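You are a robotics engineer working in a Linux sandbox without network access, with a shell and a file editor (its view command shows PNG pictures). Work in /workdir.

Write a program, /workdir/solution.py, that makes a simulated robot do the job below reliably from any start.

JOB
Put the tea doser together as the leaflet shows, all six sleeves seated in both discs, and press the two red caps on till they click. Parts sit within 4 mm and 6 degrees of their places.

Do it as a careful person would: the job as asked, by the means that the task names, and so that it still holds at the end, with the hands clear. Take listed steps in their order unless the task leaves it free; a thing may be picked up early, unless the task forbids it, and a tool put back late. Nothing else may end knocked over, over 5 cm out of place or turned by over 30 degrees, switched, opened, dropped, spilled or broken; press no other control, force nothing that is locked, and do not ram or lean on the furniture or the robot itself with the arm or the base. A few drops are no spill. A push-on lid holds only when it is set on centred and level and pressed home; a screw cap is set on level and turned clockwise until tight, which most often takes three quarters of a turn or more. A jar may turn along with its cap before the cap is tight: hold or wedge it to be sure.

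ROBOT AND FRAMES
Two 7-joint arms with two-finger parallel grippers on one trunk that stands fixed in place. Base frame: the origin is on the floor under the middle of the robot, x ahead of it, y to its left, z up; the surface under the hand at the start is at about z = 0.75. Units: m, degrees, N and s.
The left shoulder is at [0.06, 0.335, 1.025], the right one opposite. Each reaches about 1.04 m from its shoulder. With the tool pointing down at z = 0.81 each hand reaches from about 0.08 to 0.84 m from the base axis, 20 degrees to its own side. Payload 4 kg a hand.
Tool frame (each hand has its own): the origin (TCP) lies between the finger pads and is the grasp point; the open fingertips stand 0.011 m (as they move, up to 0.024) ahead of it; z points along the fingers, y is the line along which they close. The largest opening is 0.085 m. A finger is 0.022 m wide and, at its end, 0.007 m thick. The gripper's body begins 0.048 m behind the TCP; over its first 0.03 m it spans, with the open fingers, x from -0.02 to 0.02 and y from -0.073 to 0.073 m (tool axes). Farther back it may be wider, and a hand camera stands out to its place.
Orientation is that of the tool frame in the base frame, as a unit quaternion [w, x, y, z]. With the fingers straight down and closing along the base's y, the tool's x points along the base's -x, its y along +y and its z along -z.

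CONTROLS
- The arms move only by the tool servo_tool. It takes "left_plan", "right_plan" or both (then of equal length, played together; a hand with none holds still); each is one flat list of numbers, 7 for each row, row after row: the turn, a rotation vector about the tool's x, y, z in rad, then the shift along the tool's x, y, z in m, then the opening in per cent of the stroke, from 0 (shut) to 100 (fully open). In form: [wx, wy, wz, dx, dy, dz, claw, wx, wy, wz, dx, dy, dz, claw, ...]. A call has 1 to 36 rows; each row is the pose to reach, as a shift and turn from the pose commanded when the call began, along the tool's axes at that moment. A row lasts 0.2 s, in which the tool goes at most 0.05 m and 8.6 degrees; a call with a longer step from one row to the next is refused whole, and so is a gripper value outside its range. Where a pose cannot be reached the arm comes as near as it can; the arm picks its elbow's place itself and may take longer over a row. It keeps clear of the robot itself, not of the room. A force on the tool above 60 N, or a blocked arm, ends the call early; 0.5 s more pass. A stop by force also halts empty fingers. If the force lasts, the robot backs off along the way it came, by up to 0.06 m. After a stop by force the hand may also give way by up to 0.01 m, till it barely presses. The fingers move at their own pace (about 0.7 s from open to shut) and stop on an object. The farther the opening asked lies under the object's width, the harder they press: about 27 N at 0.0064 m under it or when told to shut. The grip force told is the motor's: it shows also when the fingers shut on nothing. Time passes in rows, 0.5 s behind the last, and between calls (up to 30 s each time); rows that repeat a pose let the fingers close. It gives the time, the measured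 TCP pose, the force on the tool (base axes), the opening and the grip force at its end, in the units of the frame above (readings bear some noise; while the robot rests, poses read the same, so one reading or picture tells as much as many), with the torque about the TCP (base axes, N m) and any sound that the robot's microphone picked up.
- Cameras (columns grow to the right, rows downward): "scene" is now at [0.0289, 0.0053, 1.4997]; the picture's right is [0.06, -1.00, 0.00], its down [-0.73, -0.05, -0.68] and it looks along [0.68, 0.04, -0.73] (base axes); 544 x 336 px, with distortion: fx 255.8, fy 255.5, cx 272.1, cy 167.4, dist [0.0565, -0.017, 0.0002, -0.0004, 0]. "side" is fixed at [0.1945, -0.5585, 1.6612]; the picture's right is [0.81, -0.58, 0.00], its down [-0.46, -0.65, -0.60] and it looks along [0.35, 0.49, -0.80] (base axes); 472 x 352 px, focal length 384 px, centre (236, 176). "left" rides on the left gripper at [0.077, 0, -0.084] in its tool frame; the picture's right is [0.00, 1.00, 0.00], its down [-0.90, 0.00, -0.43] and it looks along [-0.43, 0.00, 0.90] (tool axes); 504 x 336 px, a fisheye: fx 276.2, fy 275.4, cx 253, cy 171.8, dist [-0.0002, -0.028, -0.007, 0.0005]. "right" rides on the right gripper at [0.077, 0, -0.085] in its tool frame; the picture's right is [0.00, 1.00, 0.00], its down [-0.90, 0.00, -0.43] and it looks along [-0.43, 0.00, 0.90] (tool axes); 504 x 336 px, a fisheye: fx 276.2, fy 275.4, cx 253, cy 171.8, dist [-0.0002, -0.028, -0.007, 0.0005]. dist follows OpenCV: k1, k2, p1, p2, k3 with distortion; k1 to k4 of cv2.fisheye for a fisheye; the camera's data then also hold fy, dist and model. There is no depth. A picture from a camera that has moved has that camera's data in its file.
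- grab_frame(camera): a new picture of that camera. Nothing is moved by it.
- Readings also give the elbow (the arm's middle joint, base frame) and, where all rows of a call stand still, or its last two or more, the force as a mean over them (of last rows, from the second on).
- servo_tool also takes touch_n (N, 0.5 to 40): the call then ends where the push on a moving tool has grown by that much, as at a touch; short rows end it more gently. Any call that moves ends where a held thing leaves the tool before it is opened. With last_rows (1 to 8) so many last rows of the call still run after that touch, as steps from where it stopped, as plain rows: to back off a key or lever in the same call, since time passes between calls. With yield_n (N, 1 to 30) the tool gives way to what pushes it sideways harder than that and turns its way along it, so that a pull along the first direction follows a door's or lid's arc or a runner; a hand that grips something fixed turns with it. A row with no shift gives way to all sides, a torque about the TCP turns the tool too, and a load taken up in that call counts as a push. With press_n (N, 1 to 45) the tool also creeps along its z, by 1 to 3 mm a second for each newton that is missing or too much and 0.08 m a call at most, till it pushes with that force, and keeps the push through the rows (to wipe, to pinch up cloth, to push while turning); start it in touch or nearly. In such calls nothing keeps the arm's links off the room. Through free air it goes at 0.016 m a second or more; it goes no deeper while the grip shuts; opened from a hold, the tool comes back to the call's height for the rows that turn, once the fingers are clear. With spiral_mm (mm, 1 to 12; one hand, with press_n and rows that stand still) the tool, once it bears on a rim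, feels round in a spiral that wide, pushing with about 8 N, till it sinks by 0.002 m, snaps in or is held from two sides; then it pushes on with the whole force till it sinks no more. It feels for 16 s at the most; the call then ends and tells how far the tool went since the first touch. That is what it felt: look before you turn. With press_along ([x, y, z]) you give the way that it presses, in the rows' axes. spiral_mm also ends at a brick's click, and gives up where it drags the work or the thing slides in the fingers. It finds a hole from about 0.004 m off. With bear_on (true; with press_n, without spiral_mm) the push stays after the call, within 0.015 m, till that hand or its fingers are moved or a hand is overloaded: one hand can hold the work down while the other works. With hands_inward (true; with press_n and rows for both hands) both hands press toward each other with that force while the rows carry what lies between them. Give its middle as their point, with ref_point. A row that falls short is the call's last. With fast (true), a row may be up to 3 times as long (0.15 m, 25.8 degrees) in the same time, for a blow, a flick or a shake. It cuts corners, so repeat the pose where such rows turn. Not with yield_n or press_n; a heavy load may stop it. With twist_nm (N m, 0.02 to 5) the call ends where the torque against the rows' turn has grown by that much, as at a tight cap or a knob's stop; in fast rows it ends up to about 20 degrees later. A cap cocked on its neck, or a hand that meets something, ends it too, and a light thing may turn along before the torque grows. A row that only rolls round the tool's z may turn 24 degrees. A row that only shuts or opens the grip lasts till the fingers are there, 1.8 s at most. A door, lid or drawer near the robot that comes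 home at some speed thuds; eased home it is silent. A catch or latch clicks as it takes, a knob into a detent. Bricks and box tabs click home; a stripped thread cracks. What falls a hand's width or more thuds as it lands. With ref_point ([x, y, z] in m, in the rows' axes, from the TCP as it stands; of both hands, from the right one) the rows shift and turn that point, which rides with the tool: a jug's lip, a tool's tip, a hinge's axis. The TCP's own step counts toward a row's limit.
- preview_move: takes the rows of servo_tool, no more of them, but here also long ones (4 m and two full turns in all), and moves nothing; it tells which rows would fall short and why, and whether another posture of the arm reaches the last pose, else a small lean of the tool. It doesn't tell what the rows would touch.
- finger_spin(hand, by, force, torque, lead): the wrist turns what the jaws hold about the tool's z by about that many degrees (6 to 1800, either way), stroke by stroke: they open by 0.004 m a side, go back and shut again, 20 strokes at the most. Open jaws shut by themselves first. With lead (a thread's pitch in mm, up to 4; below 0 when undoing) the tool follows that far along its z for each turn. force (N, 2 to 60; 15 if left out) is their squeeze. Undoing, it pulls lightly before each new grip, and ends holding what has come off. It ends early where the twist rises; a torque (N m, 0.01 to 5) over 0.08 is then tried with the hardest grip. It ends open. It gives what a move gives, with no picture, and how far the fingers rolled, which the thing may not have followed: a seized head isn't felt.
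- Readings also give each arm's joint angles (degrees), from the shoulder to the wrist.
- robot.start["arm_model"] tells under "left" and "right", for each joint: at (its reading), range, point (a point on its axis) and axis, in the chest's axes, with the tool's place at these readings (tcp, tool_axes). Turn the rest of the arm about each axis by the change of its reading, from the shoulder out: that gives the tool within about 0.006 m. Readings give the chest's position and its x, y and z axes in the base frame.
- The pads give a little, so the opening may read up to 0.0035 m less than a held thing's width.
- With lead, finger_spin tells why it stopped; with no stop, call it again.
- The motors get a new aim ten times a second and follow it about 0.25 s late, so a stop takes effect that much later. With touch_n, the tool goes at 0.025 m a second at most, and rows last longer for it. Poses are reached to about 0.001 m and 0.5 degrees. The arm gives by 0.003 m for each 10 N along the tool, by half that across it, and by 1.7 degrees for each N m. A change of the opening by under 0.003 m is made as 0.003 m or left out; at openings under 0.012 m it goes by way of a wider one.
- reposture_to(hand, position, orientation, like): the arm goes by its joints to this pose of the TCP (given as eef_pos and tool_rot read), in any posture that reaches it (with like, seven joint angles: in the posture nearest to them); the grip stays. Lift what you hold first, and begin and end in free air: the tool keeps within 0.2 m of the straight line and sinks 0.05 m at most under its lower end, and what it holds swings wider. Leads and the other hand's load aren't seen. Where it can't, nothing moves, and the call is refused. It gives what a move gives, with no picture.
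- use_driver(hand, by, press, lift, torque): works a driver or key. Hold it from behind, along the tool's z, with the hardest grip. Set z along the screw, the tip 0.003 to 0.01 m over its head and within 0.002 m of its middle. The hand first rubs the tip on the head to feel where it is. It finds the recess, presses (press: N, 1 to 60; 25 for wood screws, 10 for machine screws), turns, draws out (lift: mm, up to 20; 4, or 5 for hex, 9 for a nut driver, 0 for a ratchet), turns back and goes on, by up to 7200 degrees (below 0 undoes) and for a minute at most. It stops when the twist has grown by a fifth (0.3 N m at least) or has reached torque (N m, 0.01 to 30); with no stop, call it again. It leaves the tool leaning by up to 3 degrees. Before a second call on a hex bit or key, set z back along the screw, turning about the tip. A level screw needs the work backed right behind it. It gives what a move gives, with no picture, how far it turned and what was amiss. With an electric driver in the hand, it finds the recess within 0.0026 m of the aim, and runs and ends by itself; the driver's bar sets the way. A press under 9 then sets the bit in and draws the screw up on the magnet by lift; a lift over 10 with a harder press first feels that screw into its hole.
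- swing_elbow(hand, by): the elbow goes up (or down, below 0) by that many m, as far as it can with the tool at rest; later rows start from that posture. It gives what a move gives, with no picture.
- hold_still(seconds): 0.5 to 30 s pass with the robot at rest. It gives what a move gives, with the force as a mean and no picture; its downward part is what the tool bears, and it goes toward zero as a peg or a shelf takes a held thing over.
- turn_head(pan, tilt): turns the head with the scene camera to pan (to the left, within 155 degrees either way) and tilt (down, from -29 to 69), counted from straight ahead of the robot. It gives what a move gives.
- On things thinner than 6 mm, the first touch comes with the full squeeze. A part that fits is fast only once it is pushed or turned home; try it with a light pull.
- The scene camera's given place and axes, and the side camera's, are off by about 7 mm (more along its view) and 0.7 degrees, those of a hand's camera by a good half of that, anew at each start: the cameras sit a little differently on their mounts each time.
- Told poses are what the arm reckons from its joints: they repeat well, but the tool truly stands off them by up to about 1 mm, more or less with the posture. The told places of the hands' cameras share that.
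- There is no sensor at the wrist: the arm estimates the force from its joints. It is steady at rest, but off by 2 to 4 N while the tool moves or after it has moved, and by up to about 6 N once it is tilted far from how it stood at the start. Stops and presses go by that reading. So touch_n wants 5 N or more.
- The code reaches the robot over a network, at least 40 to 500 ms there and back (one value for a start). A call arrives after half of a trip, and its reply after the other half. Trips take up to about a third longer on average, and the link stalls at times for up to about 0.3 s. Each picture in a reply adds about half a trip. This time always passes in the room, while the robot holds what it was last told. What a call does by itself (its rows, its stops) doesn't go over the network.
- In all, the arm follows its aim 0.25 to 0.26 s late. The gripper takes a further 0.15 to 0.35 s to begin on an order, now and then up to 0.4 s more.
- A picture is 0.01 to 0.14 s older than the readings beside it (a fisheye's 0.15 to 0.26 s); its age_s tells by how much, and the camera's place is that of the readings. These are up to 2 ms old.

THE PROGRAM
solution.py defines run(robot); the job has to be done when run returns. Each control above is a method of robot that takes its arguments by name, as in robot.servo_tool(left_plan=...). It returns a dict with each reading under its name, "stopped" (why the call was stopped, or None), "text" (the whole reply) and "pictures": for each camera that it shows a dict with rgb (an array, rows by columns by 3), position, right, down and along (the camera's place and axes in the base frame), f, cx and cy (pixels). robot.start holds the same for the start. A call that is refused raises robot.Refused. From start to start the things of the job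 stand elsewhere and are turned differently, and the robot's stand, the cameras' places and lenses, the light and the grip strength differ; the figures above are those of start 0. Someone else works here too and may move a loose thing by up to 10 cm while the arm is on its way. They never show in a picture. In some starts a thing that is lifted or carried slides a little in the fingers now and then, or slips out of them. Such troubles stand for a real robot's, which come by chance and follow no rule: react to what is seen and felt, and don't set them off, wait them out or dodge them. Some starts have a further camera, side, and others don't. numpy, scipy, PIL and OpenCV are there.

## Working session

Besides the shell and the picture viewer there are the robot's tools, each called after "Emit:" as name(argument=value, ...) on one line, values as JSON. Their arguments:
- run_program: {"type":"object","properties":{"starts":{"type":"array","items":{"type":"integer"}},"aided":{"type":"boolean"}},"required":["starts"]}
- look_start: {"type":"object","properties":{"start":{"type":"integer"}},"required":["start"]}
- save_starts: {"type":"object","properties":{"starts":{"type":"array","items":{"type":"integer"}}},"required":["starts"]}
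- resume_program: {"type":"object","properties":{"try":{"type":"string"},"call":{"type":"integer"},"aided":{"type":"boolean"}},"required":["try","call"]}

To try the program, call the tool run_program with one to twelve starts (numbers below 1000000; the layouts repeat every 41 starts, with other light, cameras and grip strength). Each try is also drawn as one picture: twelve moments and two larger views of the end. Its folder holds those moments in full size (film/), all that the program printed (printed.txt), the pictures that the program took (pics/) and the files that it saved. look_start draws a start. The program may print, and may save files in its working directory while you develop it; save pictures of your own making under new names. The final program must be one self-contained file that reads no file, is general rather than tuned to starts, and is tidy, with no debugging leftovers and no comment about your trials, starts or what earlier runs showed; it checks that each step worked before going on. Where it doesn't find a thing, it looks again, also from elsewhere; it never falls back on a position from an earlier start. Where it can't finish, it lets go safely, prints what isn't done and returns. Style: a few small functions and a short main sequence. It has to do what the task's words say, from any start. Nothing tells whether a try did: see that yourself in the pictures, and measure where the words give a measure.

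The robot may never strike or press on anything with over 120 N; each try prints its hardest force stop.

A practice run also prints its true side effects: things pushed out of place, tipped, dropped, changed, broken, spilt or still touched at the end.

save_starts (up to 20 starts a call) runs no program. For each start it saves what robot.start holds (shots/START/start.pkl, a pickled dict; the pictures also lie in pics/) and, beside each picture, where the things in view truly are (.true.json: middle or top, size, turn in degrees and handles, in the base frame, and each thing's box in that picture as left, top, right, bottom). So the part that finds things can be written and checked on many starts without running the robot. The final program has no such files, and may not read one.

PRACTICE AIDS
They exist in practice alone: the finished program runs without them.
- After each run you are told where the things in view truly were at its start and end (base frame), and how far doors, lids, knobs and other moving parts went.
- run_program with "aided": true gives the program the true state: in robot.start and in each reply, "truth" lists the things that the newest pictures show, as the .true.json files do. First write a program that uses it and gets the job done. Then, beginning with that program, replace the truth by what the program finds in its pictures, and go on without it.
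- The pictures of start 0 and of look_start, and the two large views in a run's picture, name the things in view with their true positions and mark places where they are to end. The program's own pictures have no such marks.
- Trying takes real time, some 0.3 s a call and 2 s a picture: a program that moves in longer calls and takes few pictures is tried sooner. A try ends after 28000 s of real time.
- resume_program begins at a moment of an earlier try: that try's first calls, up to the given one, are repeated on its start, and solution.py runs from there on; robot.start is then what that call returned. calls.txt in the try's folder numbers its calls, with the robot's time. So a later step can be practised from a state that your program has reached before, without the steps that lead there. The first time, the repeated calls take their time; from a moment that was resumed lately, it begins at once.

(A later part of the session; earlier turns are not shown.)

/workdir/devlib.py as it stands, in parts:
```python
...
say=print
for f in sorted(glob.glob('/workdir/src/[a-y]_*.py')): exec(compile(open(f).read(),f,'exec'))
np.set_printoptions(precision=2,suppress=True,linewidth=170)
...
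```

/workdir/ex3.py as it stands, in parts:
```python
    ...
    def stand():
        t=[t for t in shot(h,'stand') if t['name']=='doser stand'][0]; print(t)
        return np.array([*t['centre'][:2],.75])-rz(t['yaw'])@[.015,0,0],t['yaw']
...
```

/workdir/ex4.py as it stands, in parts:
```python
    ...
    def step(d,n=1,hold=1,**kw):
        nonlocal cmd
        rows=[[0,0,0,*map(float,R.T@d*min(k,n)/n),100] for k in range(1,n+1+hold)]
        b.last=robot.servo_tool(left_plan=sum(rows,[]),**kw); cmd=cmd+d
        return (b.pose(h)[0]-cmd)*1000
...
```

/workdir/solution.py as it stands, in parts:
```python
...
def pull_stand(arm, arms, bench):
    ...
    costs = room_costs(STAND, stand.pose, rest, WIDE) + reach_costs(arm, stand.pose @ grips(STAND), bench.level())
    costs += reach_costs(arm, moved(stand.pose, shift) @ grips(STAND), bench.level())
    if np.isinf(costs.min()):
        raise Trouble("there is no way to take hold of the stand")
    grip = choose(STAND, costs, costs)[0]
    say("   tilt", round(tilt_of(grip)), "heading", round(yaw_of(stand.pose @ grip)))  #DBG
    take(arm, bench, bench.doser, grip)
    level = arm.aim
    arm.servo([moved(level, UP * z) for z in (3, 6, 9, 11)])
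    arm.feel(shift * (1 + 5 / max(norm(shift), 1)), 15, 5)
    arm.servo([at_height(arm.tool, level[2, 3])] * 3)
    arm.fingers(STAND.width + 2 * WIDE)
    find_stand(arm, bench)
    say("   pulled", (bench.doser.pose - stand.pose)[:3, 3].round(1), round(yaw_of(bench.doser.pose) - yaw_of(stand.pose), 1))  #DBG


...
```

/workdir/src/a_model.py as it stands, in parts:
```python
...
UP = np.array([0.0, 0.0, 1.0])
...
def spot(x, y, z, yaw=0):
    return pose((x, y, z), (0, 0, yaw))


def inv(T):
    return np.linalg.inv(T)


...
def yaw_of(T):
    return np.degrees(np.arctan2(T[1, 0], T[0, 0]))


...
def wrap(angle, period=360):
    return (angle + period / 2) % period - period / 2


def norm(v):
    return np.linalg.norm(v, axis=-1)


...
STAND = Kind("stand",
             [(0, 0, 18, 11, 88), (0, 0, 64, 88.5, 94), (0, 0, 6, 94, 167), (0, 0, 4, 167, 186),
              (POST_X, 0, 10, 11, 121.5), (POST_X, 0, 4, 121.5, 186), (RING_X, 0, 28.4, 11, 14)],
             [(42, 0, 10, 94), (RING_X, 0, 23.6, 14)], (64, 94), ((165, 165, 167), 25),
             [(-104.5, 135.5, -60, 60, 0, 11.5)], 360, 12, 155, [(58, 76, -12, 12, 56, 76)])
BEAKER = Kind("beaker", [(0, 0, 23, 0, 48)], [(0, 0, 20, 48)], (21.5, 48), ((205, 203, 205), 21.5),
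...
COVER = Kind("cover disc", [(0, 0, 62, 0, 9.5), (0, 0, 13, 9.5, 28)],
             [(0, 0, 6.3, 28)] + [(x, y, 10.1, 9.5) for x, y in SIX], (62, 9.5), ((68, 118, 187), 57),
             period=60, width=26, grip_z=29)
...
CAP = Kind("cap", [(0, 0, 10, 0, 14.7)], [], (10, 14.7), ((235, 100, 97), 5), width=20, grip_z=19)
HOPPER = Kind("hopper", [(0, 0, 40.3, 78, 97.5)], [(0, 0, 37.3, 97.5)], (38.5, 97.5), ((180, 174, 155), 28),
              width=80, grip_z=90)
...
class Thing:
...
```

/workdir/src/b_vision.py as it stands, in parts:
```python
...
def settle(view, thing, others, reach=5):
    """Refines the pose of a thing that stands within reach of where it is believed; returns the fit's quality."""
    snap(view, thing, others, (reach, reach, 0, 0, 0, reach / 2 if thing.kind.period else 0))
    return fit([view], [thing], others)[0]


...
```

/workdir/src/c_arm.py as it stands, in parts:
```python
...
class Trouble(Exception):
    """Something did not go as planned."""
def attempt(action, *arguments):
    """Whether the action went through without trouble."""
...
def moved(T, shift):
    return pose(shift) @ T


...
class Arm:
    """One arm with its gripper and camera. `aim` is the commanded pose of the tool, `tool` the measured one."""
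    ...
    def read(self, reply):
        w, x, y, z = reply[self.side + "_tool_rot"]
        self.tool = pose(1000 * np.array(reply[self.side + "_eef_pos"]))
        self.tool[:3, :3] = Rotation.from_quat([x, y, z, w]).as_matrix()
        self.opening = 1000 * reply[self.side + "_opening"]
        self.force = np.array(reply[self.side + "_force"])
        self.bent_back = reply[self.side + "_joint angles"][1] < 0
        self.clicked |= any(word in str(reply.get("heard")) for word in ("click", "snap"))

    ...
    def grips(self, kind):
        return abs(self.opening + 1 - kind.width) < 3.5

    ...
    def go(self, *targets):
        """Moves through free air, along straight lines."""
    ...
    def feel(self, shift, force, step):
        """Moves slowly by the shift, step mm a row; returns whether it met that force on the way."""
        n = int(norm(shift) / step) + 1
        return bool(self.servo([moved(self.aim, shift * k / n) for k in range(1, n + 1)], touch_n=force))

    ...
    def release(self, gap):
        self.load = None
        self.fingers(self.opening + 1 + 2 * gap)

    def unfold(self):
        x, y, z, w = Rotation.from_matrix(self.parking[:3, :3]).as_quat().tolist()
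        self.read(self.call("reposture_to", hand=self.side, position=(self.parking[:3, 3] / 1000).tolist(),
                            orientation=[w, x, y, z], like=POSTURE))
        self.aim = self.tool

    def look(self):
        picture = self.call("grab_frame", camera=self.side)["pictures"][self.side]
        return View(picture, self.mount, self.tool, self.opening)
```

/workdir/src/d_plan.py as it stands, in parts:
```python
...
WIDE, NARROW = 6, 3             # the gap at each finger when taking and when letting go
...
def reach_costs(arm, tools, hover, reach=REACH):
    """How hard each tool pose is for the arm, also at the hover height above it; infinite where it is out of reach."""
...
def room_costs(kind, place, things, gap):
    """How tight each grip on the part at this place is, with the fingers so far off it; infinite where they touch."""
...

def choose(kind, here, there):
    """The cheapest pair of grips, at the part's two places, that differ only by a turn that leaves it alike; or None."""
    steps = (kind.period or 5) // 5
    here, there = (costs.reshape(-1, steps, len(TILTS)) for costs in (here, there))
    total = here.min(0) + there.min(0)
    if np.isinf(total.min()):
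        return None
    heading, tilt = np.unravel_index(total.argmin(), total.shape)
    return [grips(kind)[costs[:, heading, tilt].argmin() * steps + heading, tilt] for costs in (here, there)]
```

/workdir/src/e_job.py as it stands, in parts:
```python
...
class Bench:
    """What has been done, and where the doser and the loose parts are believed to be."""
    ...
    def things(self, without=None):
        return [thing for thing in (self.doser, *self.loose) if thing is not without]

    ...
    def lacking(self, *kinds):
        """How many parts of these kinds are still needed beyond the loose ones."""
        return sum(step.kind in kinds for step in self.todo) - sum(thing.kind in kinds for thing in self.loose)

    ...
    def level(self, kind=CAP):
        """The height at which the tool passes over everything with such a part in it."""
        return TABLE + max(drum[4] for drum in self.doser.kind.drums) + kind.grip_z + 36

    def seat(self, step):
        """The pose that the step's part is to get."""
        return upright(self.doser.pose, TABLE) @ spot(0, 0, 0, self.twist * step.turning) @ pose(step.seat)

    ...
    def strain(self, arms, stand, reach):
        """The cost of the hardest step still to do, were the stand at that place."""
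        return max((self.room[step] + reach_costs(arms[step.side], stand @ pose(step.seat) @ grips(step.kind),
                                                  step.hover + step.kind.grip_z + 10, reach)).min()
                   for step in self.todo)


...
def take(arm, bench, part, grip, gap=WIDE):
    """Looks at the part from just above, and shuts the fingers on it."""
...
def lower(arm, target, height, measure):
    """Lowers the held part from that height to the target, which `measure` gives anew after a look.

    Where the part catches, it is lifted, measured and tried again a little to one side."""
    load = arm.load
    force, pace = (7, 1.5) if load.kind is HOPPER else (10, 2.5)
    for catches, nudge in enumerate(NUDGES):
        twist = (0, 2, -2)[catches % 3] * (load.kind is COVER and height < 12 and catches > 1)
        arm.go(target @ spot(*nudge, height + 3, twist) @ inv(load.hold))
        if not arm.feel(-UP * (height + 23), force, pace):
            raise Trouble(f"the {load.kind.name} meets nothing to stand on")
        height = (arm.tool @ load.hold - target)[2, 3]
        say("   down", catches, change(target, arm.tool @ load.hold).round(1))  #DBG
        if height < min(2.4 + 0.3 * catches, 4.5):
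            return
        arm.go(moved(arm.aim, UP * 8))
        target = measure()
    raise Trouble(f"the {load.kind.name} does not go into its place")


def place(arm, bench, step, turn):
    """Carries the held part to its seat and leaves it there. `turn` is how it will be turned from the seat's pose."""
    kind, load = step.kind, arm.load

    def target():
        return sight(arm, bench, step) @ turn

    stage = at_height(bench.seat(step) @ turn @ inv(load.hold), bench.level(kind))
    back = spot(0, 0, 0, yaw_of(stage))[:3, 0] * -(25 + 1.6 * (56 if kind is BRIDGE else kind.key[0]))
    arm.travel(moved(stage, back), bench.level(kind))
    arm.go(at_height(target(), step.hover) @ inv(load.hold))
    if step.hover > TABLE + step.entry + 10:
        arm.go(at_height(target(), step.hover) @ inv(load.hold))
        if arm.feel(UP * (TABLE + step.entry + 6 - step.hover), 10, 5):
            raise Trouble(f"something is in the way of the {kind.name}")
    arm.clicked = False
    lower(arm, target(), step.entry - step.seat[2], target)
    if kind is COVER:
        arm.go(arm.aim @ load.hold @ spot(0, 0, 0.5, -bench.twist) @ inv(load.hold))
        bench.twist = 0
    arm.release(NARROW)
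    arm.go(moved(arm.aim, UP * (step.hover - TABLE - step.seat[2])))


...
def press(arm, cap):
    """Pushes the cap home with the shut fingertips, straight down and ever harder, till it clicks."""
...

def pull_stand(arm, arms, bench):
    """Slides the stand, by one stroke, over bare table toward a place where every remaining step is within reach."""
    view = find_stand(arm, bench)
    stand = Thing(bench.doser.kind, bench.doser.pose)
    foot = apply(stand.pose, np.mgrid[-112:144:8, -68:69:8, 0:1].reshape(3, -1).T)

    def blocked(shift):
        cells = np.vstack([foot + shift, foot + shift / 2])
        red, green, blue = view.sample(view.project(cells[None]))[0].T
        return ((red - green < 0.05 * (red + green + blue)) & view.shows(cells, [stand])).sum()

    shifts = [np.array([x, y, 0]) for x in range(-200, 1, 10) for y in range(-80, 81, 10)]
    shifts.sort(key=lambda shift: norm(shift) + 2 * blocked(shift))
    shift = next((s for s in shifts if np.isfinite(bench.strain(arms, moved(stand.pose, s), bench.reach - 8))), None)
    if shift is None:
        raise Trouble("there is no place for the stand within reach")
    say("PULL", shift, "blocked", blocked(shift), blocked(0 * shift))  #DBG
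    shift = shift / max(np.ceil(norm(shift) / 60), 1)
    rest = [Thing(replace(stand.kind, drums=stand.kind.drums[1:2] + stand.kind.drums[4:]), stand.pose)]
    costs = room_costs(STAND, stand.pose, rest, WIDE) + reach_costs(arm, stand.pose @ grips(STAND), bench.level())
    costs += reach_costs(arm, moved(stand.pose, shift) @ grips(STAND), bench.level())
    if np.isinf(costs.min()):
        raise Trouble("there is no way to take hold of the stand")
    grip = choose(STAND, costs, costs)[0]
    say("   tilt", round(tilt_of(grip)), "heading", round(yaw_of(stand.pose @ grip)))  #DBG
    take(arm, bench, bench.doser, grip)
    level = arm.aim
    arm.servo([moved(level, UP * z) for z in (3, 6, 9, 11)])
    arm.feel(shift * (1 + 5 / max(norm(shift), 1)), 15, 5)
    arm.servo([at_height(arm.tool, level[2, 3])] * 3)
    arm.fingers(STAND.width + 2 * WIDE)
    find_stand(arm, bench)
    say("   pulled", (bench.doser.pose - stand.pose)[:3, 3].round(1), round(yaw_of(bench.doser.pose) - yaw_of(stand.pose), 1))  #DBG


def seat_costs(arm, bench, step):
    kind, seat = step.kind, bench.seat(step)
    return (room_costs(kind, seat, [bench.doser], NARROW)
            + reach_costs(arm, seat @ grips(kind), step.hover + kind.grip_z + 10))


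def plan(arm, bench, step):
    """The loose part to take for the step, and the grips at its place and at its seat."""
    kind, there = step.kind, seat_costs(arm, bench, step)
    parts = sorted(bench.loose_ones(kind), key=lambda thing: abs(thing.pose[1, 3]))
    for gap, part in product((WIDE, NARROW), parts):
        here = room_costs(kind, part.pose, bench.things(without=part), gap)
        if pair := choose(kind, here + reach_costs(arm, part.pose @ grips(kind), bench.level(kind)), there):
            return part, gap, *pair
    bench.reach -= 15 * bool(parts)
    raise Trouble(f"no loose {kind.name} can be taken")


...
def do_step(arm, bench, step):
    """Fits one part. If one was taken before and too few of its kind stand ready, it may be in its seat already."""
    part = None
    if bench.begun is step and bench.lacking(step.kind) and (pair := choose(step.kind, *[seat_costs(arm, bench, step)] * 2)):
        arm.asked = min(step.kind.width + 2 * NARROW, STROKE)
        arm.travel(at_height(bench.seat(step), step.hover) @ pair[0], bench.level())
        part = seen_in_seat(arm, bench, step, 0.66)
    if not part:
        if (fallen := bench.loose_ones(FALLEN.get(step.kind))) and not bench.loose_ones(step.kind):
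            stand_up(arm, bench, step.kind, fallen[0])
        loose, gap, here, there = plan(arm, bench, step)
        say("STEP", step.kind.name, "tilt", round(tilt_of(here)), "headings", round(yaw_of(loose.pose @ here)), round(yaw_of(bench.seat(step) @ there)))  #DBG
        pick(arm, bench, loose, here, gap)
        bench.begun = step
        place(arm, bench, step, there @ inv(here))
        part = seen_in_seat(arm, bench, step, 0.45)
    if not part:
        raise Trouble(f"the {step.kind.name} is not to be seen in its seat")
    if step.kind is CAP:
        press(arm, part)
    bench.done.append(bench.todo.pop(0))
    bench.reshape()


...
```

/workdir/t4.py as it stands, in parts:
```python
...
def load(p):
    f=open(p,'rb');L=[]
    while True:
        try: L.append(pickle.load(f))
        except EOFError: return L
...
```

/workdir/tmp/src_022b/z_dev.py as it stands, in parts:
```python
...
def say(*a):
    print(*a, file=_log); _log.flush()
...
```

```bash
cd /workdir && cat > ed.py <<'EOF'
A,B,C,D,E=['/workdir/src/'+n for n in('a_model.py','b_vision.py','c_arm.py','d_plan.py','e_job.py')]
def sub(path, old, new, count=1):
    s=open(path).read()
    assert old in s, (path, old)
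    open(path,'w').write(s.replace(old,new,count))
EOF
python - <<'EOF'
from ed import *
sub(A,'[(-104.5, 135.5, -60, 60, 0, 11.5)], 360, 12, 155,','[(-104.5, 135.5, -60, 60, 0, 11.5)], 360, 12, 114,')
sub(C,'''        self.force = np.array''','''        self.squeeze = reply[self.side + "_grasp_force"]
        self.force = np.array''')
sub(E,'''    force, pace = (7, 1.5) if load.kind is HOPPER else (10, 2.5)
''','''    most, pace = (7, 1.5) if load.kind is HOPPER else (10, 2.5)
    force = min(max(arm.squeeze / 3, 6), most)      # less than would make the part slide in the fingers
''')
sub(E,'''    if kind is COVER:
        arm.go(arm.aim @ load.hold @ spot(0, 0, 0.5, -bench.twist) @ inv(load.hold))
        bench.twist = 0
''','')
sub(E,'''def pull_stand(arm, arms, bench):
''','''def line_up(arm, bench, step, cover):
    """Turns the discs by the cover's hub till their holes are in line with the stand."""
    for turns in range(5):
        bench.twist = wrap(yaw_of(cover.pose) - yaw_of(bench.doser.pose), 60)
        say("   TWIST", round(bench.twist, 1))  #DBG
        if abs(bench.twist) < 2.2 + 0.5 * turns:
            return
        grip = seat_grip(arm, bench, step)
        cover.pose = bench.seat(step)
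        take(arm, bench, cover, grip, NARROW)
        arm.go(cover.pose @ spot(0, 0, 0, -bench.twist) @ inv(cover.pose) @ arm.aim)
        arm.release(NARROW)
        arm.go(moved(arm.aim, UP * 60))
        cover.pose = cover.pose @ spot(0, 0, 0, -bench.twist / 2)
        settle(arm.look(), cover, bench.things(), 8)
    raise Trouble("the discs do not line up")


def pull_stand(arm, arms, bench):
''')
sub(E,'''    rest = [Thing(replace(stand.kind, drums=stand.kind.drums[1:2] + stand.kind.drums[4:]), stand.pose)]
    costs = room_costs(STAND, stand.pose, rest, WIDE) + reach_costs(arm, stand.pose @ grips(STAND), bench.level())
    costs += reach_costs(arm, moved(stand.pose, shift) @ grips(STAND), bench.level())
    if np.isinf(costs.min()):
        raise Trouble("there is no way to take hold of the stand")
    grip = choose(STAND, costs, costs)[0]
''','''    spindle = replace(STAND, grip_z=20 + max(top for x, y, r, _, top in stand.kind.drums if np.hypot(x, y) < r - 6))
    costs = room_costs(spindle, stand.pose, [stand], WIDE)
    for at in (stand.pose, moved(stand.pose, shift)):
        costs += reach_costs(arm, at @ grips(spindle), bench.level())
    grip = best_grip(spindle, costs)
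''')
sub(E,'''    arm.feel(shift * (1 + 5 / max(norm(shift), 1)), 15, 5)''','''    arm.feel(shift * (1 + 8 / max(norm(shift), 1)), 15, 5)''')
sub(E,'bench.reach - 8))), None)','bench.reach - 10))), None)')
sub(E,'''def plan(arm, bench, step):''','''def seat_grip(arm, bench, step):
    return best_grip(step.kind, seat_costs(arm, bench, step))


def plan(arm, bench, step):''')
sub(E,'''    if bench.begun is step and bench.lacking(step.kind) and (pair := choose(step.kind, *[seat_costs(arm, bench, step)] * 2)):
''','''    if bench.begun is step and bench.lacking(step.kind):
''')
sub(E,'''step.hover) @ pair[0], bench.level())''','''step.hover) @ seat_grip(arm, bench, step), bench.level())''')
sub(E,'''    if step.kind is CAP:
        press(arm, part)
''','''    if step.kind is COVER:
        line_up(arm, bench, step, part)
    if step.kind is CAP:
        press(arm, part)
''')
s=open(D).read()
s=s.replace('''def choose(kind, here, there):''','''def best_grip(kind, costs):
    if np.isinf(costs).all():
        raise Trouble(f"there is no way to take hold of the {kind.name}")
    return grips(kind)[np.unravel_index(costs.argmin(), costs.shape)]


def choose(kind, here, there):''')
open(D,'w').write(s)
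EOF
cat > exp_pull.py <<'EOF'
def _run(robot):
    arms = {side: Arm(robot, side) for side in ("left", "right")}
    bench = Bench()
    for a in arms.values(): a.unfold()
    attempt(prepare, arms['right'], arms, bench)
    print(bench.strain(arms, bench.doser.pose, bench.reach))
EOF
cat src/[a-y]_*.py src/z_dev.py exp_pull.py > solution.py; python -m py_compile solution.py
```

```text
(no output)
```

Emit:
run_program(starts=[14,26,5,2], aided=true)

```text
start 14: the program ran to its end; ended at 136 s after 52 calls; force stops 0; side effects: none; picture: runs/026_start14/film.png
truly, at the start (base frame, m): doser stand middle [0.712, -0.041, 0.844], turned -90.0 degrees; cup disc middle [0.679, 0.173, 0.769], turned -75.0 degrees; cover disc middle [0.679, 0.327, 0.768], turned -75.0 degrees; dosing sleeve middle [0.575, 0.372, 0.774], turned -90.0 degrees; dosing sleeve middle [0.575, 0.323, 0.774], turned -90.0 degrees; dosing sleeve middle [0.575, 0.274, 0.774], turned -90.0 degrees; dosing sleeve middle [0.575, 0.225, 0.774], turned -90.0 degrees; dosing sleeve middle [0.575, 0.176, 0.774], turned -90.0 degrees; dosing sleeve middle [0.575, 0.127, 0.774], turned -90.0 degrees; spacer middle [0.576, -0.365, 0.777], turned -93.0 degrees; hopper bridge middle [0.58, -0.272, 0.77], turned -93.0 degrees; hopper middle [0.691, -0.254, 0.803], turned -93.0 degrees; hopper lid middle [0.686, -0.364, 0.768], turned -93.0 degrees; catch beaker middle [0.682, -0.462, 0.778], turned -93.0 degrees; retaining cap middle [0.574, -0.415, 0.762], turned -93.0 degrees; retaining cap middle [0.571, -0.465, 0.762], turned -93.0 degrees
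truly, at the end (base frame, m): doser stand middle [0.651, -0.047, 0.844], turned -76.0 degrees; cup disc middle [0.679, 0.173, 0.769], turned -75.0 degrees; cover disc middle [0.679, 0.327, 0.768], turned -75.0 degrees; dosing sleeve middle [0.575, 0.372, 0.774], turned -90.0 degrees; dosing sleeve middle [0.575, 0.323, 0.774], turned -90.0 degrees; dosing sleeve middle [0.575, 0.274, 0.774], turned -90.0 degrees; dosing sleeve middle [0.575, 0.225, 0.774], turned -90.0 degrees; dosing sleeve middle [0.575, 0.176, 0.774], turned -90.0 degrees; dosing sleeve middle [0.575, 0.127, 0.774], turned -90.0 degrees; spacer middle [0.576, -0.365, 0.777], turned -93.0 degrees; hopper bridge middle [0.58, -0.272, 0.77], turned -93.0 degrees; hopper middle [0.691, -0.254, 0.803], turned -93.0 degrees; hopper lid middle [0.686, -0.364, 0.768], turned -93.0 degrees; catch beaker middle [0.682, -0.462, 0.778], turned -93.0 degrees; retaining cap middle [0.574, -0.415, 0.762], turned -93.0 degrees; retaining cap middle [0.571, -0.465, 0.762], turned -93.0 degrees
3.119108551008488

start 26: the program ran to its end; ended at 71 s after 26 calls; force stops 0; side effects: none; picture: runs/026_start26/film.png
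truly, at the start (base frame, m): doser stand middle [0.736, 0.05, 0.844], turned -89.0 degrees; cup disc middle [0.704, 0.281, 0.769], turned -75.0 degrees; cover disc middle [0.704, 0.435, 0.768], turned -75.0 degrees; dosing sleeve middle [0.599, 0.48, 0.774], turned -90.0 degrees; dosing sleeve middle [0.6, 0.431, 0.774], turned -90.0 degrees; dosing sleeve middle [0.6, 0.382, 0.774], turned -90.0 degrees; dosing sleeve middle [0.6, 0.333, 0.774], turned -90.0 degrees; dosing sleeve middle [0.6, 0.284, 0.774], turned -90.0 degrees; dosing sleeve middle [0.601, 0.235, 0.774], turned -90.0 degrees; spacer middle [0.625, -0.279, 0.777], turned -90.0 degrees; hopper bridge middle [0.625, -0.186, 0.77], turned -90.0 degrees; hopper middle [0.735, -0.163, 0.803], turned -90.0 degrees; hopper lid middle [0.735, -0.273, 0.768], turned -90.0 degrees; catch beaker middle [0.735, -0.371, 0.778], turned -90.0 degrees; retaining cap middle [0.625, -0.329, 0.762], turned -90.0 degrees; retaining cap middle [0.625, -0.379, 0.762], turned -90.0 degrees
truly, at the end (base frame, m): doser stand middle [0.706, 0.064, 0.844], turned -83.0 degrees; cup disc middle [0.704, 0.281, 0.769], turned -75.0 degrees; cover disc middle [0.704, 0.435, 0.768], turned -75.0 degrees; dosing sleeve middle [0.599, 0.48, 0.774], turned -90.0 degrees; dosing sleeve middle [0.6, 0.431, 0.774], turned -90.0 degrees; dosing sleeve middle [0.6, 0.382, 0.774], turned -90.0 degrees; dosing sleeve middle [0.6, 0.333, 0.774], turned -90.0 degrees; dosing sleeve middle [0.6, 0.284, 0.774], turned -90.0 degrees; dosing sleeve middle [0.601, 0.235, 0.774], turned -90.0 degrees; spacer middle [0.625, -0.279, 0.777], turned -90.0 degrees; hopper bridge middle [0.625, -0.186, 0.77], turned -90.0 degrees; hopper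 middle [0.735, -0.163, 0.803], turned -90.0 degrees; hopper lid middle [0.735, -0.273, 0.768], turned -90.0 degrees; catch beaker middle [0.735, -0.371, 0.778], turned -90.0 degrees; retaining cap middle [0.625, -0.329, 0.762], turned -90.0 degrees; retaining cap middle [0.625, -0.379, 0.762], turned -90.0 degrees
3.7506961353350214

start 5: the program ran to its end; ended at 69 s after 26 calls; force stops 0; side effects: none; picture: runs/026_start5/film.png
truly, at the start (base frame, m): doser stand middle [0.691, -0.056, 0.844], turned -156.0 degrees; cup disc middle [0.728, 0.154, 0.769], turned -71.0 degrees; cover disc middle [0.718, 0.308, 0.768], turned -71.0 degrees; dosing sleeve middle [0.611, 0.346, 0.774], turned -86.0 degrees; dosing sleeve middle [0.614, 0.297, 0.774], turned -86.0 degrees; dosing sleeve middle [0.617, 0.249, 0.774], turned -86.0 degrees; dosing sleeve middle [0.621, 0.2, 0.774], turned -86.0 degrees; dosing sleeve middle [0.624, 0.151, 0.774], turned -86.0 degrees; dosing sleeve middle [0.627, 0.102, 0.774], turned -86.0 degrees; spacer middle [0.664, -0.384, 0.777], turned -90.0 degrees; hopper bridge middle [0.665, -0.291, 0.77], turned -90.0 degrees; hopper middle [0.775, -0.269, 0.803], turned -90.0 degrees; hopper lid middle [0.774, -0.379, 0.768], turned -90.0 degrees; catch beaker middle [0.773, -0.477, 0.778], turned -90.0 degrees; retaining cap middle [0.664, -0.434, 0.762], turned -90.0 degrees; retaining cap middle [0.663, -0.484, 0.762], turned -90.0 degrees
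truly, at the end (base frame, m): doser stand middle [0.646, -0.031, 0.844], turned -160.0 degrees; cup disc middle [0.728, 0.154, 0.769], turned -71.0 degrees; cover disc middle [0.718, 0.308, 0.768], turned -71.0 degrees; dosing sleeve middle [0.611, 0.346, 0.774], turned -86.0 degrees; dosing sleeve middle [0.614, 0.297, 0.774], turned -86.0 degrees; dosing sleeve middle [0.617, 0.249, 0.774], turned -86.0 degrees; dosing sleeve middle [0.621, 0.2, 0.774], turned -86.0 degrees; dosing sleeve middle [0.624, 0.151, 0.774], turned -86.0 degrees; dosing sleeve middle [0.627, 0.102, 0.774], turned -86.0 degrees; spacer middle [0.664, -0.384, 0.777], turned -90.0 degrees; hopper bridge middle [0.665, -0.291, 0.77], turned -90.0 degrees; hopper middle [0.775, -0.269, 0.803], turned -90.0 degrees; hopper lid middle [0.774, -0.379, 0.768], turned -90.0 degrees; catch beaker middle [0.773, -0.477, 0.778], turned -90.0 degrees; retaining cap middle [0.664, -0.434, 0.762], turned -90.0 degrees; retaining cap middle [0.663, -0.484, 0.762], turned -90.0 degrees
3.138343437122754

start 2: the program ran to its end; ended at 127 s after 52 calls; force stops 0; side effects: none; picture: runs/026_start2/film.png
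truly, at the start (base frame, m): doser stand middle [0.774, 0.057, 0.844], turned -4.0 degrees; cup disc middle [0.713, 0.242, 0.769], turned -73.0 degrees; cover disc middle [0.707, 0.396, 0.768], turned -73.0 degrees; dosing sleeve middle [0.601, 0.437, 0.774], turned -88.0 degrees; dosing sleeve middle [0.603, 0.388, 0.774], turned -88.0 degrees; dosing sleeve middle [0.605, 0.339, 0.774], turned -88.0 degrees; dosing sleeve middle [0.607, 0.29, 0.774], turned -88.0 degrees; dosing sleeve middle [0.609, 0.241, 0.774], turned -88.0 degrees; dosing sleeve middle [0.61, 0.193, 0.774], turned -88.0 degrees; spacer middle [0.644, -0.319, 0.777], turned -98.0 degrees; hopper bridge middle [0.657, -0.227, 0.77], turned -98.0 degrees; hopper middle [0.77, -0.221, 0.803], turned -98.0 degrees; hopper lid middle [0.754, -0.329, 0.768], turned -98.0 degrees; catch beaker middle [0.739, -0.426, 0.778], turned -98.0 degrees; retaining cap middle [0.637, -0.369, 0.762], turned -98.0 degrees; retaining cap middle [0.629, -0.418, 0.762], turned -98.0 degrees
truly, at the end (base frame, m): doser stand middle [0.67, -0.02, 0.844], turned 5.0 degrees; cup disc middle [0.713, 0.242, 0.769], turned -73.0 degrees; cover disc middle [0.707, 0.396, 0.768], turned -73.0 degrees; dosing sleeve middle [0.601, 0.437, 0.774], turned -88.0 degrees; dosing sleeve middle [0.603, 0.388, 0.774], turned -88.0 degrees; dosing sleeve middle [0.605, 0.339, 0.774], turned -88.0 degrees; dosing sleeve middle [0.607, 0.29, 0.774], turned -88.0 degrees; dosing sleeve middle [0.609, 0.241, 0.774], turned -88.0 degrees; dosing sleeve middle [0.61, 0.193, 0.774], turned -88.0 degrees; spacer middle [0.644, -0.319, 0.777], turned -98.0 degrees; hopper bridge middle [0.657, -0.227, 0.77], turned -98.0 degrees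; hopper middle [0.77, -0.221, 0.803], turned -98.0 degrees; hopper lid middle [0.754, -0.329, 0.768], turned -98.0 degrees; catch beaker middle [0.739, -0.426, 0.778], turned -98.0 degrees; retaining cap middle [0.637, -0.369, 0.762], turned -98.0 degrees; retaining cap middle [0.629, -0.418, 0.762], turned -98.0 degrees
3.0581470068834853
```

```bash
cd /workdir && cat > pulls.sh <<'EOF'
for d in runs/$1*; do awk -v d=$(basename $d) '/^PULL/{p=$0} /tilt .* heading [-0-9]/&&!/STEP/{t=$0} /touch_n.: 15/{s=$2; f=$0; sub(/.*F /,"",f); sub(/open.*/,"",f); z=$0; sub(/.* at /,"",z); sub(/miss.*/,"",z)} /pulled/{print d,p,t,s,z,f,$0} /TROUBLE/{print d,$0}' $d/log.txt; done | sed -E 's/ +/ /g; s/blocked [0-9]+ [0-9]+//'
EOF
bash pulls.sh 026
```

```text
026_start14 PULL [-50 10 0]  tilt 50 heading 25 right [671.3 -32.7 885.5] [ 8.4 1.5 -4.6] pulled [-13.4 1.7 0. ] 2.9
026_start14 PULL [-50 0 0]  tilt 50 heading 23 right [637.9 -29.8 886.3] [10.1 -2.1 1.2] pulled [-16.1 3.5 0. ] 5.1
026_start14 PULL [-30 -10 0]  tilt 50 heading 28 right [637.8 -35.6 876.4] [ 7.4 2.3 -11.8] pulled [-34.6 -11.4 0. ] 6.2
026_start2 PULL [-110 -70 0]  tilt 50 heading 61 right [710.8 22.5 873.3] [ 3.8 4.2 -7.7] pulled [-40.3 -23.3 0. ] 1.1
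026_start2 PULL [-60 -70 0]  tilt 50 heading 62 right [677.6 -9.8 876.6] [ 2.8 6.7 -12.4] pulled [-33.7 -32.4 0. ] 5.6
026_start2 PULL [-30 -30 0]  tilt 50 heading 68 right [647.1 -38. 878.3] [ 5.7 5.6 -11.3] pulled [-30.9 -25.9 0. ] 1.8
026_start26 PULL [-30 20 0]  tilt 50 heading 36 right [696.5 74.7 873.6] [ 8. -2.2 -12.3] pulled [-31.3 14.6 0. ] 5.6
026_start5 PULL [-50 30 0]  tilt 50 heading 23 right [647.5 -31.3 875.6] [-3.1 -1. 1.5] pulled [-44.5 25.1 0. ] -3.1
```

```bash
cd /workdir && grep -E "PULL|open 1[012]|pulled|TRUTH" runs/026_start14/log.txt | sed -E 's/ +/ /g; s/\[ /[/g; s/\{\} //' | cut -c1-210; ls runs/026_start14/film; python - <<'EOF'
from PIL import Image
import glob
f=sorted(glob.glob('/workdir/runs/026_start14/pics/*right*.png'))
print(len(f))
ims=[Image.open(x) for x in (f[5],f[6],f[7],f[8])]
w,h=ims[0].size
o=Image.new('RGB',(2*w,2*h))
for i,m in enumerate(ims): o.paste(m,((i%2)*w,(i//2)*h))
o.save('/workdir/tmp/a.png')
EOF
```

```text
PULL [-50 10 0] blocked 0 0
 servo right 4 at [702.9 -29.2 871.9] miss [-0.2 -0.3 0.1 0. 0.1 0.1] F [0.4 -1.3 0.3] open 12.0 t=60.7 
 servo right 4 at [703.1 -29.2 872.3] miss [-8.2 -0.2 7.1 0.1 -0.7 0.3] F [4.7 0.6 -13.5] open 12.0 t=62.3 
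 servo right 12 {'touch_n': 15} at [671.3 -32.7 885.5] miss [13.1 24.4 11.8 -2.2 0.8 0.9] F [8.4 1.5 -4.6] open 11.5 TOUCH t=65.5 ["stopped in row 12 (right hand): the force on the tool changed by as much as wa
 servo right 3 at [674.7 -32.5 883.2] miss [10.6 1.2 -4.5 -0.3 1.5 -0. ] F [9.4 -0.1 7.2] open 11.5 t=66.9 
 TRUTH doser stand (0.699, -0.039, 0.844) -87.0 0 [0.75, 0.937]
 pulled [-13.4 1.7 0. ] 2.9
PULL [-50 0 0] blocked 2 0
 servo right 4 at [689.4 -26.9 872.2] miss [0.2 -0.1 0.5 -0.1 0. -0.1] F [0.9 -2.6 1. ] open 11.5 t=92.4 
 servo right 4 at [689.2 -26.8 873.3] miss [-7.5 -0.3 6.7 0. -0.7 -0.1] F [5. 0.5 -13. ] open 11.5 t=94.0 
 servo right 12 {'touch_n': 15} at [637.9 -29.8 886.3] miss [5.7 5.1 2.2 -1.1 0.7 -0.5] F [10.1 -2.1 1.2] open 12.5 t=97.2 
 servo right 3 at [645.6 -30.9 877.9] miss [8.5 4. 1.7 -0.6 0.9 0. ] F [11.6 -0.3 3.5] open 11.5 t=98.7 
 TRUTH doser stand (0.684, -0.035, 0.844) -82.0 0 [0.75, 0.937]
 pulled [-16.1 3.5 0. ] 5.1
PULL [-30 -10 0] blocked 1 2
 servo right 4 at [673.9 -24.6 872.4] miss [0. -0.2 -0.3 -0. 0.1 -0.1] F [0.6 -1.2 -0.1] open 11.5 t=123.5 
 servo right 4 at [673.4 -24.4 872.9] miss [-8.2 -0.6 6.2 -0. -0.7 0.3] F [5. 1.8 -14.2] open 11.5 t=125.1 
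 servo right 8 {'touch_n': 15} at [637.8 -35.6 876.4] miss [-4. -0.9 5.8 -0. -0.4 -0.2] F [7.4 2.3 -11.8] open 11.5 t=127.5 
 servo right 3 at [637.5 -36.7 874.9] miss [1.5 0.8 -2.3 0.1 0.2 0.3] F [-1.3 -4.2 4.5] open 11.5 t=128.9 
 TRUTH doser stand (0.651, -0.047, 0.844) -76.0 0 [0.75, 0.937]
 pulled [-34.6 -11.4 0. ] 6.2
00_0s.png
01_16s.png
02_24s.png
03_46s.png
04_61s.png
05_67s.png
06_78s.png
07_86s.png
08_99s.png
09_116s.png
10_123s.png
11_136s.png
15
```

View /workdir/tmp/a.png

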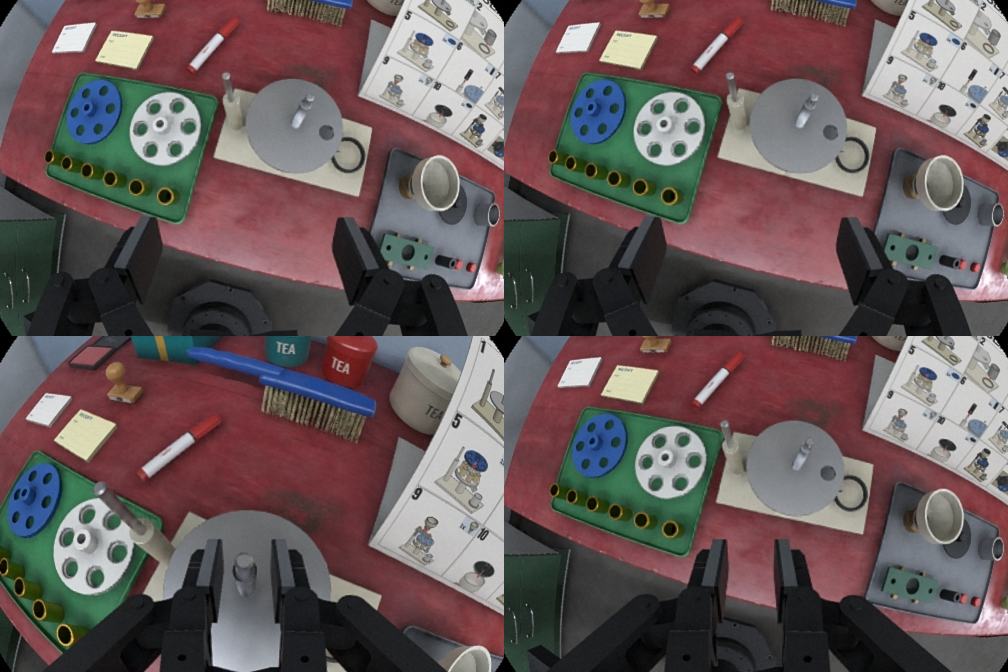

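```bash
cd /workdir && python - <<'EOF'
from ed import *
sub(E,'for z in (3, 6, 9, 11)])','for z in (4, 8, 12, 15, 17)])       # the arm gives, and takes most of the weight')
EOF
cat src/[a-y]_*.py src/z_dev.py exp_pull.py > solution.py; python -m py_compile solution.py; python - <<'EOF'
import json,glob
for n in range(30):
    f=glob.glob(f'/workdir/shots/{n}/pics/*scene.true.json') or glob.glob(f'/workdir/shots/{n}/**/*.true.json',recursive=True)
    T=json.load(open(f[0])); T=T if isinstance(T,list) else T.get('things',T)
    for t in T:
        if t['name']=='doser stand': print(n,t['centre'][:2],t['yaw'],end=' | ')
EOF
```

```text
0 [0.656, 0.027] 11.0 | 1 [0.601, 0.131] -162.0 | 2 [0.774, 0.057] -4.0 | 3 [0.69, 0.0] -91.0 | 4 [0.691, -0.073] -5.0 | 5 [0.691, -0.056] -156.0 | 6 [0.734, -0.09] 176.0 | 7 [0.688, -0.011] -173.0 | 8 [0.61, -0.054] -92.0 | 9 [0.689, -0.021] -2.0 | 10 [0.771, -0.085] 0.0 | 11 [0.616, 0.102] -89.0 | 12 [0.608, 0.064] 169.0 | 13 [0.612, 0.038] -91.0 | 14 [0.712, -0.041] -90.0 | 15 [0.689, -0.011] 178.0 | 16 [0.749, 0.054] -89.0 | 17 [0.708, 0.042] -93.0 | 18 [0.685, -0.05] 137.0 | 19 [0.649, 0.076] 166.0 | 20 [0.667, -0.054] -85.0 | 21 [0.741, -0.048] -83.0 | 22 [0.715, -0.053] -87.0 | 23 [0.675, 0.082] -174.0 | 24 [0.652, 0.017] 4.0 | 25 [0.699, 0.069] -12.0 | 26 [0.736, 0.05] -89.0 | 27 [0.712, -0.056] -92.0 | 28 [0.559, -0.049] -93.0 | 29 [0.593, -0.115] 155.0 | 
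```

Emit:
run_program(starts=[14,27,55], aided=true)

```text
start 14: the program ran to its end; ended at 114 s after 41 calls; force stops 0; side effects: none; picture: runs/027_start14/film.png
truly, at the start (base frame, m): doser stand middle [0.712, -0.041, 0.844], turned -90.0 degrees; cup disc middle [0.679, 0.173, 0.769], turned -75.0 degrees; cover disc middle [0.679, 0.327, 0.768], turned -75.0 degrees; dosing sleeve middle [0.575, 0.372, 0.774], turned -90.0 degrees; dosing sleeve middle [0.575, 0.323, 0.774], turned -90.0 degrees; dosing sleeve middle [0.575, 0.274, 0.774], turned -90.0 degrees; dosing sleeve middle [0.575, 0.225, 0.774], turned -90.0 degrees; dosing sleeve middle [0.575, 0.176, 0.774], turned -90.0 degrees; dosing sleeve middle [0.575, 0.127, 0.774], turned -90.0 degrees; spacer middle [0.576, -0.365, 0.777], turned -93.0 degrees; hopper bridge middle [0.58, -0.272, 0.77], turned -93.0 degrees; hopper middle [0.691, -0.254, 0.803], turned -93.0 degrees; hopper lid middle [0.686, -0.364, 0.768], turned -93.0 degrees; catch beaker middle [0.682, -0.462, 0.778], turned -93.0 degrees; retaining cap middle [0.574, -0.415, 0.762], turned -93.0 degrees; retaining cap middle [0.571, -0.465, 0.762], turned -93.0 degrees
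truly, at the end (base frame, m): doser stand middle [0.662, -0.032, 0.849], turned -75.0 degrees; cup disc middle [0.679, 0.174, 0.769], turned -75.0 degrees; cover disc middle [0.679, 0.328, 0.768], turned -75.0 degrees; dosing sleeve middle [0.574, 0.373, 0.774], turned -90.0 degrees; dosing sleeve middle [0.575, 0.324, 0.774], turned -90.0 degrees; dosing sleeve middle [0.575, 0.275, 0.774], turned -90.0 degrees; dosing sleeve middle [0.575, 0.226, 0.774], turned -90.0 degrees; dosing sleeve middle [0.575, 0.177, 0.774], turned -90.0 degrees; dosing sleeve middle [0.575, 0.128, 0.774], turned -90.0 degrees; spacer middle [0.576, -0.365, 0.777], turned -93.0 degrees; hopper bridge middle [0.58, -0.272, 0.77], turned -93.0 degrees; hopper middle [0.691, -0.254, 0.803], turned -93.0 degrees; hopper lid middle [0.686, -0.364, 0.768], turned -93.0 degrees; catch beaker middle [0.682, -0.462, 0.778], turned -93.0 degrees; retaining cap middle [0.574, -0.415, 0.762], turned -93.0 degrees; retaining cap middle [0.571, -0.465, 0.762], turned -93.0 degrees
3.1712997400339784

start 27: the program ran to its end; ended at 71 s after 26 calls; force stops 0; side effects: none; picture: runs/027_start27/film.png
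truly, at the start (base frame, m): doser stand middle [0.712, -0.056, 0.844], turned -92.0 degrees; cup disc middle [0.728, 0.194, 0.769], turned -72.0 degrees; cover disc middle [0.721, 0.347, 0.768], turned -72.0 degrees; dosing sleeve middle [0.615, 0.388, 0.774], turned -87.0 degrees; dosing sleeve middle [0.617, 0.339, 0.774], turned -87.0 degrees; dosing sleeve middle [0.62, 0.29, 0.774], turned -87.0 degrees; dosing sleeve middle [0.622, 0.241, 0.774], turned -87.0 degrees; dosing sleeve middle [0.624, 0.192, 0.774], turned -87.0 degrees; dosing sleeve middle [0.626, 0.143, 0.774], turned -87.0 degrees; spacer middle [0.617, -0.405, 0.777], turned -87.0 degrees; hopper bridge middle [0.612, -0.313, 0.77], turned -87.0 degrees; hopper middle [0.72, -0.284, 0.803], turned -87.0 degrees; hopper lid middle [0.726, -0.394, 0.768], turned -87.0 degrees; catch beaker middle [0.731, -0.492, 0.778], turned -87.0 degrees; retaining cap middle [0.619, -0.455, 0.762], turned -87.0 degrees; retaining cap middle [0.622, -0.505, 0.762], turned -87.0 degrees
truly, at the end (base frame, m): doser stand middle [0.662, -0.025, 0.844], turned -81.0 degrees; cup disc middle [0.728, 0.194, 0.769], turned -72.0 degrees; cover disc middle [0.721, 0.347, 0.768], turned -72.0 degrees; dosing sleeve middle [0.615, 0.388, 0.774], turned -87.0 degrees; dosing sleeve middle [0.617, 0.339, 0.774], turned -87.0 degrees; dosing sleeve middle [0.62, 0.29, 0.774], turned -87.0 degrees; dosing sleeve middle [0.622, 0.241, 0.774], turned -87.0 degrees; dosing sleeve middle [0.624, 0.192, 0.774], turned -87.0 degrees; dosing sleeve middle [0.626, 0.143, 0.774], turned -87.0 degrees; spacer middle [0.617, -0.405, 0.777], turned -87.0 degrees; hopper bridge middle [0.612, -0.313, 0.77], turned -87.0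 degrees; hopper middle [0.72, -0.284, 0.803], turned -87.0 degrees; hopper lid middle [0.726, -0.394, 0.768], turned -87.0 degrees; catch beaker middle [0.731, -0.492, 0.778], turned -87.0 degrees; retaining cap middle [0.619, -0.455, 0.762], turned -87.0 degrees; retaining cap middle [0.622, -0.505, 0.762], turned -87.0 degrees
3.0123538320228906

start 55: the program ran to its end; ended at 77 s after 26 calls; force stops 0; side effects: none; picture: runs/027_start55/film.png
truly, at the start (base frame, m): doser stand middle [0.712, -0.041, 0.844], turned -90.0 degrees; cup disc middle [0.679, 0.173, 0.769], turned -75.0 degrees; cover disc middle [0.679, 0.327, 0.768], turned -75.0 degrees; dosing sleeve middle [0.575, 0.372, 0.774], turned -90.0 degrees; dosing sleeve middle [0.575, 0.323, 0.774], turned -90.0 degrees; dosing sleeve middle [0.575, 0.274, 0.774], turned -90.0 degrees; dosing sleeve middle [0.575, 0.225, 0.774], turned -90.0 degrees; dosing sleeve middle [0.575, 0.176, 0.774], turned -90.0 degrees; dosing sleeve middle [0.575, 0.127, 0.774], turned -90.0 degrees; spacer middle [0.576, -0.365, 0.777], turned -93.0 degrees; hopper bridge middle [0.58, -0.272, 0.77], turned -93.0 degrees; hopper middle [0.691, -0.254, 0.803], turned -93.0 degrees; hopper lid middle [0.686, -0.364, 0.768], turned -93.0 degrees; catch beaker middle [0.682, -0.462, 0.778], turned -93.0 degrees; retaining cap middle [0.574, -0.415, 0.762], turned -93.0 degrees; retaining cap middle [0.571, -0.465, 0.762], turned -93.0 degrees
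truly, at the end (base frame, m): doser stand middle [0.673, -0.029, 0.844], turned -80.0 degrees; cup disc middle [0.679, 0.174, 0.769], turned -75.0 degrees; cover disc middle [0.678, 0.328, 0.768], turned -75.0 degrees; dosing sleeve middle [0.574, 0.374, 0.774], turned -90.0 degrees; dosing sleeve middle [0.574, 0.325, 0.774], turned -90.0 degrees; dosing sleeve middle [0.575, 0.276, 0.774], turned -90.0 degrees; dosing sleeve middle [0.575, 0.227, 0.774], turned -90.0 degrees; dosing sleeve middle [0.575, 0.178, 0.774], turned -90.0 degrees; dosing sleeve middle [0.575, 0.129, 0.774], turned -90.0 degrees; spacer middle [0.576, -0.365, 0.777], turned -93.0 degrees; hopper bridge middle [0.58, -0.272, 0.77], turned -93.0 degrees; hopper middle [0.691, -0.254, 0.803], turned -93.0 degrees; hopper lid middle [0.686, -0.364, 0.768], turned -93.0 degrees; catch beaker middle [0.682, -0.462, 0.778], turned -93.0 degrees; retaining cap middle [0.574, -0.415, 0.762], turned -93.0 degrees; retaining cap middle [0.571, -0.465, 0.762], turned -93.0 degrees
3.0123225543187013
```

```bash
cd /workdir && bash pulls.sh 027; grep -hE "servo right (5|3) .*open 1[012]" runs/027*/log.txt | sed -E 's/ +/ /g; s/\[ /[/g; s/\{\} //' | cut -c1-110
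```

```text
027_start14 PULL [-50 10 0]  tilt 50 heading 25 right [655.3 -23.1 893.7] [11.1 -5.8 -5. ] pulled [-25.1 11. 0. ] 9.3
027_start14 PULL [-30 -10 0]  tilt 50 heading 29 right [643.7 -25. 893.2] [ 6.8 2.7 -3.2] pulled [-24.5 -1.4 0. ] 8.3
027_start27 PULL [-50 30 0]  tilt 50 heading 28 right [649.3 -14.8 879.8] [ 5.3 -1.5 -13.7] pulled [-51.8 30.1 0. ] 11.7
027_start55 PULL [-50 10 0]  tilt 50 heading 25 right [651.5 -19.4 887.5] [ 7.6 -3.5 -12.8] pulled [-41.9 10.7 0. ] 9.7
 servo right 5 at [701.7 -29.3 880.4] miss [-7.5 -0. 4.8 0. -1. 0.2] F [-0.4 -3.6 -15.4] open 12.0 t=63.0 
 servo right 3 at [666.4 -22.1 887.1] miss [18.2 3.8 -1.2 -0.2 2. 0.4] F [11.7 -0.6 6.9] open 11.5 t=67.7 
 servo right 5 at [677. -19.9 883.6] miss [-5.1 0.5 2.9 0.1 -0.7 0.2] F [-0.5 -5.1 -12.2] open 11.5 t=96.5 
 servo right 3 at [647.1 -25. 887.5] miss [13.5 1.8 -7.4 -0.4 1.6 -0. ] F [-1.5 -6.4 12.9] open 11.5 t=100.3 
 servo right 5 at [702. -44.3 872.9] miss [-13.6 -0.7 8.9 0. -1.1 -0.3] F [2. 1.4 -20.3] open 12.0 t=60.6 
 servo right 3 at [649.2 -14.3 879.6] miss [5.8 -0.4 -4.8 0.3 0.7 0.2] F [-5.1 -1.3 6.8] open 11.5 t=65.4 
 servo right 5 at [699.7 -28.3 873.4] miss [-13.8 -1.1 8.2 0.2 -1.4 0.3] F [0. -1.3 -22. ] open 11.9 t=65.6 
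 servo right 3 at [659.3 -18. 883.6] miss [13.7 2. -1.4 -0.2 1.3 0.3] F [6.4 -3. 2.4] open 11.5 t=70.2 
```

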